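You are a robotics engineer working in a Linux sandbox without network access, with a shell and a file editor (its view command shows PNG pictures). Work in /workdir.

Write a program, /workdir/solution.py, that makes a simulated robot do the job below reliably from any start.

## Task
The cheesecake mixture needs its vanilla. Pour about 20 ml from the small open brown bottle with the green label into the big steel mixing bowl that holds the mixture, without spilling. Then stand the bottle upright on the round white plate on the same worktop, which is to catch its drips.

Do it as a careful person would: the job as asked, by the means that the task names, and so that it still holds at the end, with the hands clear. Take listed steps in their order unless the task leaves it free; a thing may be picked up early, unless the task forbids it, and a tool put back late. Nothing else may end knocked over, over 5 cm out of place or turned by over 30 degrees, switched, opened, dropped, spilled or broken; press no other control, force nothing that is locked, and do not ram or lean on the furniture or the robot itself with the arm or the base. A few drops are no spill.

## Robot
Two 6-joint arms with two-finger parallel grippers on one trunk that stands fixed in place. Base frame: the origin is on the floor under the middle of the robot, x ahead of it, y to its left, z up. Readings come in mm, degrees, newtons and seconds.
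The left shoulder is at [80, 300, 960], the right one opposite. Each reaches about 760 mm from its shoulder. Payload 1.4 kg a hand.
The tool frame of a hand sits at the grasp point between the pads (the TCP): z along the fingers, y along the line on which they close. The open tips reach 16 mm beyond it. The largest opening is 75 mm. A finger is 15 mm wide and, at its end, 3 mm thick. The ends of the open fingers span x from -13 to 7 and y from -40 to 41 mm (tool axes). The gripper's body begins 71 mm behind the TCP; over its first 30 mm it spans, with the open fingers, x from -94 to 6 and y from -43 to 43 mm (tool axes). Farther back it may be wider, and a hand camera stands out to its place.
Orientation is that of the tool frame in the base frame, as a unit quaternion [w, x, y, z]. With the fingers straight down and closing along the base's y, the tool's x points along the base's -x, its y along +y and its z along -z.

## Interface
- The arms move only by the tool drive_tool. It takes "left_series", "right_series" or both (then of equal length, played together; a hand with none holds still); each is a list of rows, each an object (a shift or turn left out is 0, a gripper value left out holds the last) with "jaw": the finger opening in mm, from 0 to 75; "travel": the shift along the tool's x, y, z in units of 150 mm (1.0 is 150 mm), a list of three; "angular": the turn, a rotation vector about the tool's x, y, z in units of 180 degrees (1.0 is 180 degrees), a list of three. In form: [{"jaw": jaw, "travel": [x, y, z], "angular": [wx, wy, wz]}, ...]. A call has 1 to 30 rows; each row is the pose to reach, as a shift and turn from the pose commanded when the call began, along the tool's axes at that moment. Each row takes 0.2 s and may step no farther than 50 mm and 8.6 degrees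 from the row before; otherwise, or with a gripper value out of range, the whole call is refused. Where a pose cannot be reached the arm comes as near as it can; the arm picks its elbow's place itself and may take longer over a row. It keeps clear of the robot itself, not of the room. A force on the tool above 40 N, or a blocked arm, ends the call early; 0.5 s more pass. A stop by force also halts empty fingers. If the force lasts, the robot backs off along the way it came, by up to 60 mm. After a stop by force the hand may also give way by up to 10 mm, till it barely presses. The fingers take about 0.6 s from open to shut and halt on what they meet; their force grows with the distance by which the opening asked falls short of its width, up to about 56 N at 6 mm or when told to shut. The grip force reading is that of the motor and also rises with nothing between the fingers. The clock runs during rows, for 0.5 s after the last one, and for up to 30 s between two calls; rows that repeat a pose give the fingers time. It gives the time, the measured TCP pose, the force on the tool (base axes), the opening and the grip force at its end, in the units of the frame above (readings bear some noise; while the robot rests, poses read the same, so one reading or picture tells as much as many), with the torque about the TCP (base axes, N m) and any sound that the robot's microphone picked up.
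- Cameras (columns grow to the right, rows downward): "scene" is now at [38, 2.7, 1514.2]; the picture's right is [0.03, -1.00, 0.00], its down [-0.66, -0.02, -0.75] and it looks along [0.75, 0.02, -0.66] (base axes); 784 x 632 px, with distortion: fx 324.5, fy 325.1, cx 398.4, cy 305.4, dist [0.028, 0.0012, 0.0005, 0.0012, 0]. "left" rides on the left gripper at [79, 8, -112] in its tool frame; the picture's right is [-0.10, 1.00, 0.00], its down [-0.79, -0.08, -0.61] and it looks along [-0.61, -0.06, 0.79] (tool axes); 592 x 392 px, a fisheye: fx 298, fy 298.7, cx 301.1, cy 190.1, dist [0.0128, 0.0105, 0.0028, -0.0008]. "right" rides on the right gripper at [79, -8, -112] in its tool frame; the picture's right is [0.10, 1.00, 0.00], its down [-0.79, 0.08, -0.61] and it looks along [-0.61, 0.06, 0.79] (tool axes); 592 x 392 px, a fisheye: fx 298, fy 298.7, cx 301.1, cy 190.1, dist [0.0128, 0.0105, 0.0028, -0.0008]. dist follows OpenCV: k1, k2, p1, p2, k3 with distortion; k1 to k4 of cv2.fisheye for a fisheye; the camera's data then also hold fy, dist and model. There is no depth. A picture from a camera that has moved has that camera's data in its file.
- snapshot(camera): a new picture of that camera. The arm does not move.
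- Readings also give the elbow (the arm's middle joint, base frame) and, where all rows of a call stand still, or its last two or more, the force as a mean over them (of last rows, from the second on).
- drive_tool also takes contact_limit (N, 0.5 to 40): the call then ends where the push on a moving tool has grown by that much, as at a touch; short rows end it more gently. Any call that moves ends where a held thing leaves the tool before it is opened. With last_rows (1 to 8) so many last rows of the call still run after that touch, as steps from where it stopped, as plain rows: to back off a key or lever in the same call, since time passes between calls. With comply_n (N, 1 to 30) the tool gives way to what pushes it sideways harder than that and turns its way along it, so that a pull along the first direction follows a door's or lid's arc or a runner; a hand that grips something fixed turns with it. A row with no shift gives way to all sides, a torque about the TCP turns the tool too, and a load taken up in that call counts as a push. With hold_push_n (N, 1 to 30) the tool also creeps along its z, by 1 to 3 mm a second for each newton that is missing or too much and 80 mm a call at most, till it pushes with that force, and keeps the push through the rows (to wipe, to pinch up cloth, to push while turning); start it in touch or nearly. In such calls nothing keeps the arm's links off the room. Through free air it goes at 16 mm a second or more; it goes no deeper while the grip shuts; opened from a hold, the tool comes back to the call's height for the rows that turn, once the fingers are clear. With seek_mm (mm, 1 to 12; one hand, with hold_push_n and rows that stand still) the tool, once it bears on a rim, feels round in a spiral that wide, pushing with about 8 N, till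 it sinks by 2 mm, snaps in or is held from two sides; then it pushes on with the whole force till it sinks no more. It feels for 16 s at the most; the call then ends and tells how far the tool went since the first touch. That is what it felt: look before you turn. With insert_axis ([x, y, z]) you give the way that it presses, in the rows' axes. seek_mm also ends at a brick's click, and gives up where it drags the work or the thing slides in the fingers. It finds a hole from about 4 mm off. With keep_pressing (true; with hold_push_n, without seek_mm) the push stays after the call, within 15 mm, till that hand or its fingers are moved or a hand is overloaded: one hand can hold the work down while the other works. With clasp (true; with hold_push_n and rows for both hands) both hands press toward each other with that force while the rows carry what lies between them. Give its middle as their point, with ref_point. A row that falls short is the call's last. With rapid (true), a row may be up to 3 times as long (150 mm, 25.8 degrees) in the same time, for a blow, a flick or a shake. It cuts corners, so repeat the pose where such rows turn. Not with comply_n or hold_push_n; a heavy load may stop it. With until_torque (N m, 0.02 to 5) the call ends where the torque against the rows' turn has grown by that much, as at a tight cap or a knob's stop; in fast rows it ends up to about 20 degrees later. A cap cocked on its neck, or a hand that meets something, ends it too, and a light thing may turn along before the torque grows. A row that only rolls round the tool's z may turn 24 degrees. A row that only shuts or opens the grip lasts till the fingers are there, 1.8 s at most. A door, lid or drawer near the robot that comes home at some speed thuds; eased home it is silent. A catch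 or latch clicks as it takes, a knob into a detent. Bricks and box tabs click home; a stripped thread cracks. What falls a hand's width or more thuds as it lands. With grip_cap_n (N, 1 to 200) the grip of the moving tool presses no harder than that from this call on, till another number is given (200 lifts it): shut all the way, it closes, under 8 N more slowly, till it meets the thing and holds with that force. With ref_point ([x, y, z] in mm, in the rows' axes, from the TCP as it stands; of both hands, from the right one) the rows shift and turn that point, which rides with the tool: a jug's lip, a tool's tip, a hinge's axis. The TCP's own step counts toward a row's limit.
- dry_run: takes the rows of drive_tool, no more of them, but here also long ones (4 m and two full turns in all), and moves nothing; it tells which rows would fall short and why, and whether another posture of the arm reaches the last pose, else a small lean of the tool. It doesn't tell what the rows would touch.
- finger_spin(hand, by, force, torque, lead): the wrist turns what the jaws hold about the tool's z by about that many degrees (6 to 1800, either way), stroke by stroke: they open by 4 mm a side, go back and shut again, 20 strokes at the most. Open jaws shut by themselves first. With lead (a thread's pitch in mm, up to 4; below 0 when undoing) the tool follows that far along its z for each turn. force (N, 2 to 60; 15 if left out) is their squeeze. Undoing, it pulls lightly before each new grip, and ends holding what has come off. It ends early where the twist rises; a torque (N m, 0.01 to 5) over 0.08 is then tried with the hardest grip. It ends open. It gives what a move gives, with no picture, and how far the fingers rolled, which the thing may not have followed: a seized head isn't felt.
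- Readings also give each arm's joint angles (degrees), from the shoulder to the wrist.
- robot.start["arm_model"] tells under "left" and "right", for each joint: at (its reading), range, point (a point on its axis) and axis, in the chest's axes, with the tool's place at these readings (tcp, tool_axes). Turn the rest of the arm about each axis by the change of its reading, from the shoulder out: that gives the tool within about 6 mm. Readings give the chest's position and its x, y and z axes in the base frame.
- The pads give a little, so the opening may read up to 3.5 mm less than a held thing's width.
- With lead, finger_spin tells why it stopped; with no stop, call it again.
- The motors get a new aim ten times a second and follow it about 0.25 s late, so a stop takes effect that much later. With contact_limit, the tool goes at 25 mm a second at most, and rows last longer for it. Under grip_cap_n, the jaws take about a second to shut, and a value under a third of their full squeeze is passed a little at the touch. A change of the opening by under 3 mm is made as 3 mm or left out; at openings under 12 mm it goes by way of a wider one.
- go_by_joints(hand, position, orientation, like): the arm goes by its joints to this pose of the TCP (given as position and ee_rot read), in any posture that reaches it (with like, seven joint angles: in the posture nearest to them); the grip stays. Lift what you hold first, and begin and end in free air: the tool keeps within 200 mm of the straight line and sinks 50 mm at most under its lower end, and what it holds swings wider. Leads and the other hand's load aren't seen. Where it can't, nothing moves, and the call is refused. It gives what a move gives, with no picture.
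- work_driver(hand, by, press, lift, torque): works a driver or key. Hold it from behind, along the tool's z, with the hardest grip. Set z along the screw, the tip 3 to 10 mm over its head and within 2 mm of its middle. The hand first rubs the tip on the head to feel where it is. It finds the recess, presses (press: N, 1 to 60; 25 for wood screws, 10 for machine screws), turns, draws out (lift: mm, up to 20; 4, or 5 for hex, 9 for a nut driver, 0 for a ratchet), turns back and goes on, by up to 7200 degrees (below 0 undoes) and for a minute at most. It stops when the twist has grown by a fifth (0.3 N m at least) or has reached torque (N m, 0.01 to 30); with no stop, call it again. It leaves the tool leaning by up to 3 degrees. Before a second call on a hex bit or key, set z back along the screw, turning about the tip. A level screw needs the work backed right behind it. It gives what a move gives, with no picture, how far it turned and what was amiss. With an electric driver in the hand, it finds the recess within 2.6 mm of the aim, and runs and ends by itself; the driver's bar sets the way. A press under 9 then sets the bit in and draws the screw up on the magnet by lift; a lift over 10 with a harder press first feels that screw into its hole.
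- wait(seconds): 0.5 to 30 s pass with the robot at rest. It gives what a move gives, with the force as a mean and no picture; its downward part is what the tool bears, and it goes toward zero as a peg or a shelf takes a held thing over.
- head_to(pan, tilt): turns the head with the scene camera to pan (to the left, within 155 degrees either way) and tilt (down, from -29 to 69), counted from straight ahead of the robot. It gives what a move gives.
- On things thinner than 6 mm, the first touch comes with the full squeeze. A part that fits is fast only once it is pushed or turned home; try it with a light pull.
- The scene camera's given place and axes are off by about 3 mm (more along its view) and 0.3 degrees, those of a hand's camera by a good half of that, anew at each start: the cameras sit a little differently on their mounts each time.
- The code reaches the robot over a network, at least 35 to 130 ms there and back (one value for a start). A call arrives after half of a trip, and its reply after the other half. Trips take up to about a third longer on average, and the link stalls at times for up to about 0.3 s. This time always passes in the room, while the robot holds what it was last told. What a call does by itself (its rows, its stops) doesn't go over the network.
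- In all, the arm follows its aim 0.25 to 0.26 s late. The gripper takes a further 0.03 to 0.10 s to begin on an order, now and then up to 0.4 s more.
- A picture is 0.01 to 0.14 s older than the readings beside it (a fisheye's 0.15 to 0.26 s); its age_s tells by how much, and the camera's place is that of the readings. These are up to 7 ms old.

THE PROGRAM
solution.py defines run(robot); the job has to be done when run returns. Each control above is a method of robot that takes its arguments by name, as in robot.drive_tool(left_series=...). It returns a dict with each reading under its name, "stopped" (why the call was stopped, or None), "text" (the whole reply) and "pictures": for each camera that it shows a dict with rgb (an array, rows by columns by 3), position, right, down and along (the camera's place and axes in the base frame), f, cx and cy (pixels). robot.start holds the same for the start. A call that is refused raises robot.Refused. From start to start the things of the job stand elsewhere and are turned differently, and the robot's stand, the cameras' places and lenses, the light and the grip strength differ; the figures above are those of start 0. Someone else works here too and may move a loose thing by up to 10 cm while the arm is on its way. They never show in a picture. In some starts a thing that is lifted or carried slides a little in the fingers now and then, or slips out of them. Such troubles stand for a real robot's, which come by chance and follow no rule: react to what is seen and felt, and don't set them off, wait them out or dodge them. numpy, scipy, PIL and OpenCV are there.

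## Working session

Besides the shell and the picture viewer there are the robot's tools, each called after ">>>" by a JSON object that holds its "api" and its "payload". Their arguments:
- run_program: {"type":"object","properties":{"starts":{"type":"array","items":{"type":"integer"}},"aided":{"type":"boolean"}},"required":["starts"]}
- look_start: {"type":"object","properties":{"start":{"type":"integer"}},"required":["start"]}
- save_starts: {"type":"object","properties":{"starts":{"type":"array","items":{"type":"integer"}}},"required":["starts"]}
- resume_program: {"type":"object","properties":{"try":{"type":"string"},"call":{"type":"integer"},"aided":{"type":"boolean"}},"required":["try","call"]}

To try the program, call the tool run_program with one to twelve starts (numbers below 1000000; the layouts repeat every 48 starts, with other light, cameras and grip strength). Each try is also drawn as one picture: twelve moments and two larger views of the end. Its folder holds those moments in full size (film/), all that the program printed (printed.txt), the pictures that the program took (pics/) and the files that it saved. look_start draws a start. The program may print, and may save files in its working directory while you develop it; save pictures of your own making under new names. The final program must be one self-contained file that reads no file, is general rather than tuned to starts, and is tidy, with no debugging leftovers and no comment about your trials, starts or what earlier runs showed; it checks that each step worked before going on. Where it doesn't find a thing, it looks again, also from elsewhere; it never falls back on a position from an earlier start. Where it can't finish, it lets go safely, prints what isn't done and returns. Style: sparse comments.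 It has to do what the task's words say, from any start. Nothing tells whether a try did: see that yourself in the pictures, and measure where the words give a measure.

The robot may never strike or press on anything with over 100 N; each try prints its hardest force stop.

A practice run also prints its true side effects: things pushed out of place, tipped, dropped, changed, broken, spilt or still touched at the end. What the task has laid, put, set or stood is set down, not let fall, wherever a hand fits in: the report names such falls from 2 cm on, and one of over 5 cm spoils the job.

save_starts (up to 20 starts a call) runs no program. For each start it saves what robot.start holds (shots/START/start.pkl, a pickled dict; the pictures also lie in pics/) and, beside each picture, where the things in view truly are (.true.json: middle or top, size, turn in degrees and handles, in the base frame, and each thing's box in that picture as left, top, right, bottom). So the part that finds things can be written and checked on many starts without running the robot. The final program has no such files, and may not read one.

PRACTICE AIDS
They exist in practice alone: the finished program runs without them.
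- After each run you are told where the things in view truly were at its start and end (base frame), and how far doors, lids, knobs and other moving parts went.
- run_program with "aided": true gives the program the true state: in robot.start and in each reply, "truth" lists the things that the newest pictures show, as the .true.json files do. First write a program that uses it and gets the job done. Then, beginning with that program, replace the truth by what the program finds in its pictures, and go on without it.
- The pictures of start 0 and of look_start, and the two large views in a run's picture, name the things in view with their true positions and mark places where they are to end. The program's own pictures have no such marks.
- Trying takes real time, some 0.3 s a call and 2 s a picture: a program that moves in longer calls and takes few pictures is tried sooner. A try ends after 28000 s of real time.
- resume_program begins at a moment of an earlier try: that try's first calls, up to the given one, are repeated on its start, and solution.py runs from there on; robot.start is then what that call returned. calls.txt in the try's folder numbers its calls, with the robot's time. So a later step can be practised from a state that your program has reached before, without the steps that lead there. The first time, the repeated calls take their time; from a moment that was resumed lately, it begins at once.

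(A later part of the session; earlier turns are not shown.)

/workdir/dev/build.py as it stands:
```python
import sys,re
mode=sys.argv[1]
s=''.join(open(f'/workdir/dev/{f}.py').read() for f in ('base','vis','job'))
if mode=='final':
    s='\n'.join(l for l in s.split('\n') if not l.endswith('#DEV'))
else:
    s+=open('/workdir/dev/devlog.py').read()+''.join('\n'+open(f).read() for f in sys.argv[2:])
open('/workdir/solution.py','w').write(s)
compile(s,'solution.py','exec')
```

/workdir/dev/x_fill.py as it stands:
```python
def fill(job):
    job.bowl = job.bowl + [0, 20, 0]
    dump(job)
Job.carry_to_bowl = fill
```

>>> {"api": "resume_program", "payload": {"try": "057_start196", "call": 285, "aided": true}}

```text
start 196: the program ran to its end; ended at 126 s after 7 calls; force stops 0; side effects: vanilla bottle tipped; spilled 38 ml or g; vanilla bottle is still touched; something was spilt; picture: runs/061_start196/film.png
truly, at the start (base frame, mm): vanilla extract bottle middle [549.0, 77.0, 962.0], turned 164.0 degrees; steel mixing bowl middle [685.0, 266.0, 973.0], turned -45.0 degrees; side plate middle [679.0, -113.0, 910.0], turned -45.0 degrees; hand mixer middle [463.0, 361.0, 1002.0], turned -26.0 degrees; beater middle [563.0, 294.0, 1057.0], turned 64.0 degrees; beater middle [579.0, 326.0, 1057.0], turned 64.0 degrees; front left ring key middle [678.0, 162.0, 903.0], slid to -0.0 (shut 0.0, open 2.0); back left ring key middle [697.0, 144.0, 903.0], slid to -0.0 (shut 0.0, open 2.0); front right ring key middle [715.0, 125.0, 903.0], slid to -0.0 (shut 0.0, open 2.0); back right ring key middle [733.0, 107.0, 903.0], slid to -0.0 (shut 0.0, open 2.0); right pan cupboard door middle [427.0, 321.0, 509.0], turned to 0.0 degrees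 (shut 0.0, open 92.0); hob minus key middle [759.0, 81.0, 903.0], slid to -0.0 (shut 0.0, open 2.0); bamboo chopping board middle [642.0, 542.0, 911.0], turned -47.0 degrees; hob plus key middle [779.0, 61.0, 903.0], slid to -0.0 (shut 0.0, open 2.0); strawberry middle [617.0, 589.0, 941.0], turned -25.0 degrees; top baking drawer middle [799.0, -170.0, 756.0], slid to 0.0 (shut 0.0, open 380.0)
truly, at the end (base frame, mm): vanilla extract bottle middle [601.0, -47.0, 1194.0], turned -141.0 degrees; steel mixing bowl middle [685.0, 266.0, 973.0], turned -45.0 degrees; side plate middle [679.0, -113.0, 910.0], turned -45.0 degrees; back right ring key middle [733.0, 107.0, 903.0], slid to -0.0 (shut 0.0, open 2.0); hob minus key middle [759.0, 81.0, 903.0], slid to -0.0 (shut 0.0, open 2.0); front right ring key middle [715.0, 125.0, 903.0], slid to -0.0 (shut 0.0, open 2.0); hob plus key middle [779.0, 61.0, 903.0], slid to -0.0 (shut 0.0, open 2.0); beater middle [563.0, 294.0, 1057.0], turned 64.0 degrees; back left ring key middle [697.0, 144.0, 903.0], slid to -0.0 (shut 0.0, open 2.0); black bottle cap middle [820.0, -113.0, 908.0], turned -45.0 degrees; hob power key middle [805.0, 35.0, 903.0], slid to -0.0 (shut 0.0, open 2.0); front left ring key middle [678.0, 162.0, 903.0], slid to -0.0 (shut 0.0, open 2.0); beater middle [579.0, 326.0, 1057.0], turned 64.0 degrees; mixer cord middle [881.0, 151.0, 909.0]
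truly, parts that move: front left ring key slides from 0 (shut) to 2 (open) mm: -0 at the start, -0 to -0 on the way, -0 at the end; back left ring key slides from 0 (shut) to 2 (open) mm: -0 at the start, -0 to -0 on the way, -0 at the end; front right ring key slides from 0 (shut) to 2 (open) mm: -0 at the start, -0 to -0 on the way, -0 at the end; back right ring key slides from 0 (shut) to 2 (open) mm: -0 at the start, -0 to -0 on the way, -0 at the end; right pan cupboard door turns from 0 (shut) to 92 (open) degrees: 0 at the start, 0 to 0 on the way, 0 at the end; hob minus key slides from 0 (shut) to 2 (open) mm: -0 at the start, -0 to -0 on the way, -0 at the end; hob plus key slides from 0 (shut) to 2 (open) mm: -0 at the start, -0 to -0 on the way, -0 at the end; top baking drawer slides from 0 (shut) to 380 (open) mm: 0 at the start, 0 to 0 on the way, 0 at the end
```

>>> {"api": "resume_program", "payload": {"try": "057_start198", "call": 246, "aided": true}}

```text
start 198: the program ran to its end; ended at 138 s after 7 calls; force stops 0; side effects: vanilla bottle tipped; spilled 51 ml or g; vanilla bottle is still touched; something was spilt; picture: runs/062_start198/film.png
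truly, at the start (base frame, mm): vanilla extract bottle middle [528.0, 78.0, 962.0], turned -143.0 degrees; steel mixing bowl middle [649.0, 302.0, 973.0], turned -45.0 degrees; side plate middle [621.0, -147.0, 910.0], turned -107.0 degrees; mixer speed switch middle [368.0, 425.0, 1014.0], slid to -0.0 (shut 0.0, open 21.0); hand mixer middle [428.0, 397.0, 1002.0], turned -26.0 degrees; beater middle [528.0, 329.0, 1057.0], turned 64.0 degrees; beater middle [543.0, 361.0, 1057.0], turned 64.0 degrees; front left ring key middle [643.0, 197.0, 903.0], slid to -0.0 (shut 0.0, open 2.0); back left ring key middle [661.0, 179.0, 903.0], slid to -0.0 (shut 0.0, open 2.0); right pan cupboard door middle [391.0, 357.0, 509.0], turned to 0.0 degrees (shut 0.0, open 92.0); front right ring key middle [680.0, 161.0, 903.0], slid to -0.0 (shut 0.0, open 2.0); bamboo chopping board middle [607.0, 577.0, 911.0], turned -47.0 degrees; back right ring key middle [698.0, 142.0, 903.0], slid to -0.0 (shut 0.0, open 2.0); top baking drawer middle [764.0, -134.0, 756.0], slid to 0.0 (shut 0.0, open 380.0); strawberry middle [582.0, 624.0, 941.0], turned -25.0 degrees; dessert glass middle [378.0, 723.0, 941.0], turned -45.0 degrees
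truly, at the end (base frame, mm): vanilla extract bottle middle [572.0, 0.0, 1188.0], turned 149.0 degrees; steel mixing bowl middle [649.0, 302.0, 973.0], turned -45.0 degrees; side plate middle [621.0, -147.0, 910.0], turned -107.0 degrees; back right ring key middle [698.0, 142.0, 903.0], slid to -0.0 (shut 0.0, open 2.0); hob minus key middle [724.0, 116.0, 903.0], slid to -0.0 (shut 0.0, open 2.0); front right ring key middle [680.0, 161.0, 903.0], slid to -0.0 (shut 0.0, open 2.0); hob plus key middle [744.0, 96.0, 903.0], slid to -0.0 (shut 0.0, open 2.0); beater middle [528.0, 329.0, 1057.0], turned 64.0 degrees; back left ring key middle [661.0, 179.0, 903.0], slid to -0.0 (shut 0.0, open 2.0); black bottle cap middle [785.0, -78.0, 908.0], turned -45.0 degrees; hob power key middle [770.0, 70.0, 903.0], slid to -0.0 (shut 0.0, open 2.0); front left ring key middle [643.0, 197.0, 903.0], slid to -0.0 (shut 0.0, open 2.0); beater middle [543.0, 361.0, 1057.0], turned 64.0 degrees; mixer cord middle [846.0, 187.0, 909.0]
truly, parts that move: mixer speed switch slides from 0 (shut) to 21 (open) mm: -0 at the start, -0 to -0 on the way, -0 at the end; front left ring key slides from 0 (shut) to 2 (open) mm: -0 at the start, -0 to -0 on the way, -0 at the end; back left ring key slides from 0 (shut) to 2 (open) mm: -0 at the start, -0 to -0 on the way, -0 at the end; right pan cupboard door turns from 0 (shut) to 92 (open) degrees: 0 at the start, 0 to 0 on the way, 0 at the end; front right ring key slides from 0 (shut) to 2 (open) mm: -0 at the start, -0 to -0 on the way, -0 at the end; back right ring key slides from 0 (shut) to 2 (open) mm: -0 at the start, -0 to -0 on the way, -0 at the end; top baking drawer slides from 0 (shut) to 380 (open) mm: 0 at the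 start, 0 to 0 on the way, 0 at the end; hob minus key slides from 0 (shut) to 2 (open) mm: -0 at the start, -0 to -0 on the way, -0 at the end
```

>>> {"api": "resume_program", "payload": {"try": "057_start199", "call": 289, "aided": true}}

```text
start 199: the program ran to its end; ended at 127 s after 7 calls; force stops 0; side effects: vanilla bottle tipped; spilled 36 ml or g; vanilla bottle is still touched; something was spilt; picture: runs/063_start199/film.png
truly, at the start (base frame, mm): vanilla extract bottle middle [564.0, 30.0, 962.0], turned 38.0 degrees; steel mixing bowl middle [685.0, 266.0, 973.0], turned -45.0 degrees; side plate middle [680.0, -227.0, 910.0], turned 30.0 degrees; hand mixer middle [463.0, 361.0, 1002.0], turned -26.0 degrees; beater middle [563.0, 294.0, 1057.0], turned 64.0 degrees; beater middle [579.0, 326.0, 1057.0], turned 64.0 degrees; front left ring key middle [678.0, 162.0, 903.0], slid to -0.0 (shut 0.0, open 2.0); back left ring key middle [697.0, 144.0, 903.0], slid to -0.0 (shut 0.0, open 2.0); front right ring key middle [715.0, 125.0, 903.0], slid to -0.0 (shut 0.0, open 2.0); back right ring key middle [733.0, 107.0, 903.0], slid to -0.0 (shut 0.0, open 2.0); right pan cupboard door middle [427.0, 321.0, 509.0], turned to 0.0 degrees (shut 0.0, open 92.0); hob minus key middle [759.0, 81.0, 903.0], slid to -0.0 (shut 0.0, open 2.0); bamboo chopping board middle [642.0, 542.0, 911.0], turned -47.0 degrees; hob plus key middle [779.0, 61.0, 903.0], slid to -0.0 (shut 0.0, open 2.0); strawberry middle [617.0, 589.0, 941.0], turned -25.0 degrees; top baking drawer middle [799.0, -170.0, 756.0], slid to 0.0 (shut 0.0, open 380.0)
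truly, at the end (base frame, mm): vanilla extract bottle middle [575.0, -23.0, 1201.0], turned -32.0 degrees; steel mixing bowl middle [685.0, 266.0, 973.0], turned -45.0 degrees; side plate middle [680.0, -227.0, 910.0], turned 30.0 degrees; beater middle [563.0, 294.0, 1057.0], turned 64.0 degrees; front right ring key middle [715.0, 125.0, 903.0], slid to -0.0 (shut 0.0, open 2.0); back right ring key middle [733.0, 107.0, 903.0], slid to -0.0 (shut 0.0, open 2.0); back left ring key middle [697.0, 144.0, 903.0], slid to -0.0 (shut 0.0, open 2.0); hob minus key middle [759.0, 81.0, 903.0], slid to -0.0 (shut 0.0, open 2.0); front left ring key middle [678.0, 162.0, 903.0], slid to -0.0 (shut 0.0, open 2.0); hob plus key middle [779.0, 61.0, 903.0], slid to -0.0 (shut 0.0, open 2.0); beater middle [579.0, 326.0, 1057.0], turned 64.0 degrees; hob power key middle [805.0, 35.0, 903.0], slid to -0.0 (shut 0.0, open 2.0); black bottle cap middle [820.0, -113.0, 908.0], turned -45.0 degrees
truly, parts that move: front left ring key slides from 0 (shut) to 2 (open) mm: -0 at the start, -0 to -0 on the way, -0 at the end; back left ring key slides from 0 (shut) to 2 (open) mm: -0 at the start, -0 to -0 on the way, -0 at the end; front right ring key slides from 0 (shut) to 2 (open) mm: -0 at the start, -0 to -0 on the way, -0 at the end; back right ring key slides from 0 (shut) to 2 (open) mm: -0 at the start, -0 to -0 on the way, -0 at the end; right pan cupboard door turns from 0 (shut) to 92 (open) degrees: 0 at the start, 0 to 0 on the way, 0 at the end; hob minus key slides from 0 (shut) to 2 (open) mm: -0 at the start, -0 to -0 on the way, -0 at the end; hob plus key slides from 0 (shut) to 2 (open) mm: -0 at the start, -0 to -0 on the way, -0 at the end; top baking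 drawer slides from 0 (shut) to 380 (open) mm: 0 at the start, 0 to 0 on the way, 0 at the end
```

>>> {"api": "resume_program", "payload": {"try": "057_start201", "call": 190, "aided": true}}

```text
start 201: the program ran to its end; ended at 118 s after 7 calls; force stops 0; side effects: vanilla bottle tipped; spilled 57 ml or g; vanilla bottle is still touched; something was spilt; picture: runs/064_start201/film.png
truly, at the start (base frame, mm): vanilla extract bottle middle [586.0, -47.0, 962.0], turned 159.0 degrees; steel mixing bowl middle [685.0, 266.0, 973.0], turned -45.0 degrees; side plate middle [668.0, -209.0, 910.0], turned 130.0 degrees; hand mixer middle [463.0, 361.0, 1002.0], turned -26.0 degrees; beater middle [563.0, 294.0, 1057.0], turned 64.0 degrees; beater middle [579.0, 326.0, 1057.0], turned 64.0 degrees; front left ring key middle [678.0, 162.0, 903.0], slid to -0.0 (shut 0.0, open 2.0); back left ring key middle [697.0, 144.0, 903.0], slid to -0.0 (shut 0.0, open 2.0); front right ring key middle [715.0, 125.0, 903.0], slid to -0.0 (shut 0.0, open 2.0); back right ring key middle [733.0, 107.0, 903.0], slid to -0.0 (shut 0.0, open 2.0); right pan cupboard door middle [427.0, 321.0, 509.0], turned to 0.0 degrees (shut 0.0, open 92.0); hob minus key middle [759.0, 81.0, 903.0], slid to -0.0 (shut 0.0, open 2.0); bamboo chopping board middle [642.0, 542.0, 911.0], turned -47.0 degrees; hob plus key middle [779.0, 61.0, 903.0], slid to -0.0 (shut 0.0, open 2.0); strawberry middle [617.0, 589.0, 941.0], turned -25.0 degrees; top baking drawer middle [799.0, -170.0, 756.0], slid to 0.0 (shut 0.0, open 380.0)
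truly, at the end (base frame, mm): vanilla extract bottle middle [588.0, -39.0, 1203.0], turned -166.0 degrees; steel mixing bowl middle [685.0, 266.0, 973.0], turned -45.0 degrees; side plate middle [668.0, -209.0, 910.0], turned 130.0 degrees; beater middle [563.0, 294.0, 1057.0], turned 64.0 degrees; back right ring key middle [733.0, 107.0, 903.0], slid to -0.0 (shut 0.0, open 2.0); front right ring key middle [715.0, 125.0, 903.0], slid to -0.0 (shut 0.0, open 2.0); hob minus key middle [759.0, 81.0, 903.0], slid to -0.0 (shut 0.0, open 2.0); back left ring key middle [697.0, 144.0, 903.0], slid to -0.0 (shut 0.0, open 2.0); hob plus key middle [779.0, 61.0, 903.0], slid to -0.0 (shut 0.0, open 2.0); front left ring key middle [678.0, 162.0, 903.0], slid to -0.0 (shut 0.0, open 2.0); hob power key middle [805.0, 35.0, 903.0], slid to -0.0 (shut 0.0, open 2.0); black bottle cap middle [820.0, -113.0, 908.0], turned -45.0 degrees; beater middle [579.0, 326.0, 1057.0], turned 64.0 degrees
truly, parts that move: front left ring key slides from 0 (shut) to 2 (open) mm: -0 at the start, -0 to -0 on the way, -0 at the end; back left ring key slides from 0 (shut) to 2 (open) mm: -0 at the start, -0 to -0 on the way, -0 at the end; front right ring key slides from 0 (shut) to 2 (open) mm: -0 at the start, -0 to -0 on the way, -0 at the end; back right ring key slides from 0 (shut) to 2 (open) mm: -0 at the start, -0 to -0 on the way, -0 at the end; right pan cupboard door turns from 0 (shut) to 92 (open) degrees: 0 at the start, 0 to 0 on the way, 0 at the end; hob minus key slides from 0 (shut) to 2 (open) mm: -0 at the start, -0 to -0 on the way, -0 at the end; hob plus key slides from 0 (shut) to 2 (open) mm: -0 at the start, -0 to -0 on the way, -0 at the end; top baking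 drawer slides from 0 (shut) to 380 (open) mm: 0 at the start, 0 to 0 on the way, 0 at the end
```

>>> {"api": "resume_program", "payload": {"try": "057_start204", "call": 183, "aided": true}}

```text
start 204: the program ran to its end; ended at 134 s after 7 calls; force stops 0; side effects: vanilla bottle tipped; spilled 58 ml or g; vanilla bottle is still touched; something was spilt; picture: runs/065_start204/film.png
truly, at the start (base frame, mm): vanilla extract bottle middle [563.0, 55.0, 962.0], turned 173.0 degrees; steel mixing bowl middle [720.0, 302.0, 973.0], turned -45.0 degrees; side plate middle [692.0, -132.0, 910.0], turned -152.0 degrees; mixer speed switch middle [438.0, 425.0, 1014.0], slid to -0.0 (shut 0.0, open 21.0); hand mixer middle [498.0, 397.0, 1002.0], turned -26.0 degrees; beater eject button middle [444.0, 423.0, 1062.0], slid to -0.0 (shut 0.0, open 5.0); beater middle [599.0, 329.0, 1057.0], turned 64.0 degrees; beater middle [614.0, 361.0, 1057.0], turned 64.0 degrees; right pan cupboard door middle [462.0, 357.0, 509.0], turned to 0.0 degrees (shut 0.0, open 92.0); front left ring key middle [713.0, 197.0, 903.0], slid to -0.0 (shut 0.0, open 2.0); back left ring key middle [732.0, 179.0, 903.0], slid to -0.0 (shut 0.0, open 2.0); dessert glass middle [449.0, 723.0, 941.0], turned -45.0 degrees
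truly, at the end (base frame, mm): vanilla extract bottle middle [629.0, -1.0, 1205.0], turned -160.0 degrees; steel mixing bowl middle [720.0, 302.0, 973.0], turned -45.0 degrees; side plate middle [692.0, -132.0, 910.0], turned -152.0 degrees; beater middle [599.0, 329.0, 1057.0], turned 64.0 degrees; back right ring key middle [769.0, 142.0, 903.0], slid to -0.0 (shut 0.0, open 2.0); front right ring key middle [750.0, 161.0, 903.0], slid to -0.0 (shut 0.0, open 2.0); hob minus key middle [795.0, 116.0, 903.0], slid to -0.0 (shut 0.0, open 2.0); back left ring key middle [732.0, 179.0, 903.0], slid to -0.0 (shut 0.0, open 2.0); hob plus key middle [815.0, 96.0, 903.0], slid to -0.0 (shut 0.0, open 2.0); front left ring key middle [713.0, 197.0, 903.0], slid to -0.0 (shut 0.0, open 2.0); hob power key middle [841.0, 70.0, 903.0], slid to -0.0 (shut 0.0, open 2.0); black bottle cap middle [856.0, -78.0, 908.0], turned -45.0 degrees; beater middle [614.0, 361.0, 1057.0], turned 64.0 degrees
truly, parts that move: mixer speed switch slides from 0 (shut) to 21 (open) mm: -0 at the start, -0 to -0 on the way, -0 at the end; beater eject button slides from 0 (shut) to 5 (open) mm: -0 at the start, -0 to -0 on the way, -0 at the end; right pan cupboard door turns from 0 (shut) to 92 (open) degrees: 0 at the start, 0 to 0 on the way, 0 at the end; front left ring key slides from 0 (shut) to 2 (open) mm: -0 at the start, -0 to -0 on the way, -0 at the end; back left ring key slides from 0 (shut) to 2 (open) mm: -0 at the start, -0 to -0 on the way, -0 at the end; front right ring key slides from 0 (shut) to 2 (open) mm: -0 at the start, -0 to -0 on the way, -0 at the end; back right ring key slides from 0 (shut) to 2 (open) mm: -0 at the start, -0 to -0 on the way, -0 at the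 end; hob minus key slides from 0 (shut) to 2 (open) mm: -0 at the start, -0 to -0 on the way, -0 at the end
```

>>> {"api": "resume_program", "payload": {"try": "057_start206", "call": 243, "aided": true}}

```text
start 206: the program ran to its end; ended at 121 s after 7 calls; force stops 0; side effects: vanilla bottle tipped; spilled 51 ml or g; vanilla bottle is still touched; something was spilt; picture: runs/066_start206/film.png
truly, at the start (base frame, mm): vanilla extract bottle middle [573.0, 60.0, 962.0], turned 75.0 degrees; steel mixing bowl middle [685.0, 266.0, 973.0], turned -45.0 degrees; side plate middle [675.0, -185.0, 910.0], turned 142.0 degrees; hand mixer middle [463.0, 361.0, 1002.0], turned -26.0 degrees; beater middle [563.0, 294.0, 1057.0], turned 64.0 degrees; beater middle [579.0, 326.0, 1057.0], turned 64.0 degrees; front left ring key middle [678.0, 162.0, 903.0], slid to -0.0 (shut 0.0, open 2.0); back left ring key middle [697.0, 144.0, 903.0], slid to -0.0 (shut 0.0, open 2.0); front right ring key middle [715.0, 125.0, 903.0], slid to -0.0 (shut 0.0, open 2.0); back right ring key middle [733.0, 107.0, 903.0], slid to -0.0 (shut 0.0, open 2.0); right pan cupboard door middle [427.0, 321.0, 509.0], turned to 0.0 degrees (shut 0.0, open 92.0); hob minus key middle [759.0, 81.0, 903.0], slid to -0.0 (shut 0.0, open 2.0); bamboo chopping board middle [642.0, 542.0, 911.0], turned -47.0 degrees; hob plus key middle [779.0, 61.0, 903.0], slid to -0.0 (shut 0.0, open 2.0); strawberry middle [617.0, 589.0, 941.0], turned -25.0 degrees; top baking drawer middle [799.0, -170.0, 756.0], slid to 0.0 (shut 0.0, open 380.0)
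truly, at the end (base frame, mm): vanilla extract bottle middle [613.0, -43.0, 1187.0], turned -30.0 degrees; steel mixing bowl middle [685.0, 266.0, 973.0], turned -45.0 degrees; side plate middle [675.0, -185.0, 910.0], turned 142.0 degrees; hob minus key middle [759.0, 81.0, 903.0], slid to -0.0 (shut 0.0, open 2.0); back right ring key middle [733.0, 107.0, 903.0], slid to -0.0 (shut 0.0, open 2.0); hob plus key middle [779.0, 61.0, 903.0], slid to -0.0 (shut 0.0, open 2.0); front right ring key middle [715.0, 125.0, 903.0], slid to -0.0 (shut 0.0, open 2.0); black bottle cap middle [820.0, -113.0, 908.0], turned -45.0 degrees; hob power key middle [805.0, 35.0, 903.0], slid to -0.0 (shut 0.0, open 2.0); back left ring key middle [697.0, 144.0, 903.0], slid to -0.0 (shut 0.0, open 2.0); beater middle [563.0, 294.0, 1057.0], turned 64.0 degrees; front left ring key middle [678.0, 162.0, 903.0], slid to -0.0 (shut 0.0, open 2.0); beater middle [579.0, 326.0, 1057.0], turned 64.0 degrees; mixer cord middle [881.0, 151.0, 909.0]
truly, parts that move: front left ring key slides from 0 (shut) to 2 (open) mm: -0 at the start, -0 to -0 on the way, -0 at the end; back left ring key slides from 0 (shut) to 2 (open) mm: -0 at the start, -0 to -0 on the way, -0 at the end; front right ring key slides from 0 (shut) to 2 (open) mm: -0 at the start, -0 to -0 on the way, -0 at the end; back right ring key slides from 0 (shut) to 2 (open) mm: -0 at the start, -0 to -0 on the way, -0 at the end; right pan cupboard door turns from 0 (shut) to 92 (open) degrees: 0 at the start, 0 to 0 on the way, 0 at the end; hob minus key slides from 0 (shut) to 2 (open) mm: -0 at the start, -0 to -0 on the way, -0 at the end; hob plus key slides from 0 (shut) to 2 (open) mm: -0 at the start, -0 to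 -0 on the way, -0 at the end; top baking drawer slides from 0 (shut) to 380 (open) mm: 0 at the start, 0 to 0 on the way, 0 at the end
```

>>> {"api": "resume_program", "payload": {"try": "057_start207", "call": 217, "aided": true}}

```text
start 207: the program ran to its end; ended at 122 s after 7 calls; force stops 0; side effects: vanilla bottle tipped; spilled 52 ml or g; vanilla bottle is still touched; something was spilt; picture: runs/067_start207/film.png
truly, at the start (base frame, mm): vanilla extract bottle middle [554.0, 37.0, 962.0], turned -160.0 degrees; steel mixing bowl middle [685.0, 266.0, 973.0], turned -45.0 degrees; side plate middle [682.0, -189.0, 910.0], turned 60.0 degrees; hand mixer middle [463.0, 361.0, 1002.0], turned -26.0 degrees; beater middle [563.0, 294.0, 1057.0], turned 64.0 degrees; beater middle [579.0, 326.0, 1057.0], turned 64.0 degrees; front left ring key middle [678.0, 162.0, 903.0], slid to -0.0 (shut 0.0, open 2.0); back left ring key middle [697.0, 144.0, 903.0], slid to -0.0 (shut 0.0, open 2.0); front right ring key middle [715.0, 125.0, 903.0], slid to -0.0 (shut 0.0, open 2.0); back right ring key middle [733.0, 107.0, 903.0], slid to -0.0 (shut 0.0, open 2.0); right pan cupboard door middle [427.0, 321.0, 509.0], turned to 0.0 degrees (shut 0.0, open 92.0); hob minus key middle [759.0, 81.0, 903.0], slid to -0.0 (shut 0.0, open 2.0); bamboo chopping board middle [642.0, 542.0, 911.0], turned -47.0 degrees; hob plus key middle [779.0, 61.0, 903.0], slid to -0.0 (shut 0.0, open 2.0); strawberry middle [617.0, 589.0, 941.0], turned -25.0 degrees; top baking drawer middle [799.0, -170.0, 756.0], slid to 0.0 (shut 0.0, open 380.0)
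truly, at the end (base frame, mm): vanilla extract bottle middle [595.0, -39.0, 1200.0], turned 173.0 degrees; steel mixing bowl middle [685.0, 266.0, 973.0], turned -45.0 degrees; side plate middle [682.0, -189.0, 910.0], turned 60.0 degrees; beater middle [563.0, 294.0, 1057.0], turned 64.0 degrees; back right ring key middle [733.0, 107.0, 903.0], slid to -0.0 (shut 0.0, open 2.0); hob minus key middle [759.0, 81.0, 903.0], slid to -0.0 (shut 0.0, open 2.0); front right ring key middle [715.0, 125.0, 903.0], slid to -0.0 (shut 0.0, open 2.0); back left ring key middle [697.0, 144.0, 903.0], slid to -0.0 (shut 0.0, open 2.0); hob plus key middle [779.0, 61.0, 903.0], slid to -0.0 (shut 0.0, open 2.0); front left ring key middle [678.0, 162.0, 903.0], slid to -0.0 (shut 0.0, open 2.0); hob power key middle [805.0, 35.0, 903.0], slid to -0.0 (shut 0.0, open 2.0); black bottle cap middle [820.0, -113.0, 908.0], turned -45.0 degrees; beater middle [579.0, 326.0, 1057.0], turned 64.0 degrees
truly, parts that move: front left ring key slides from 0 (shut) to 2 (open) mm: -0 at the start, -0 to -0 on the way, -0 at the end; back left ring key slides from 0 (shut) to 2 (open) mm: -0 at the start, -0 to -0 on the way, -0 at the end; front right ring key slides from 0 (shut) to 2 (open) mm: -0 at the start, -0 to -0 on the way, -0 at the end; back right ring key slides from 0 (shut) to 2 (open) mm: -0 at the start, -0 to -0 on the way, -0 at the end; right pan cupboard door turns from 0 (shut) to 92 (open) degrees: 0 at the start, 0 to 0 on the way, 0 at the end; hob minus key slides from 0 (shut) to 2 (open) mm: -0 at the start, -0 to -0 on the way, -0 at the end; hob plus key slides from 0 (shut) to 2 (open) mm: -0 at the start, -0 to -0 on the way, -0 at the end; top baking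 drawer slides from 0 (shut) to 380 (open) mm: 0 at the start, 0 to 0 on the way, 0 at the end
```

```bash
cd /workdir; python3 dev/build.py dev dev/x_fill.py
```

```text
(no output)
```

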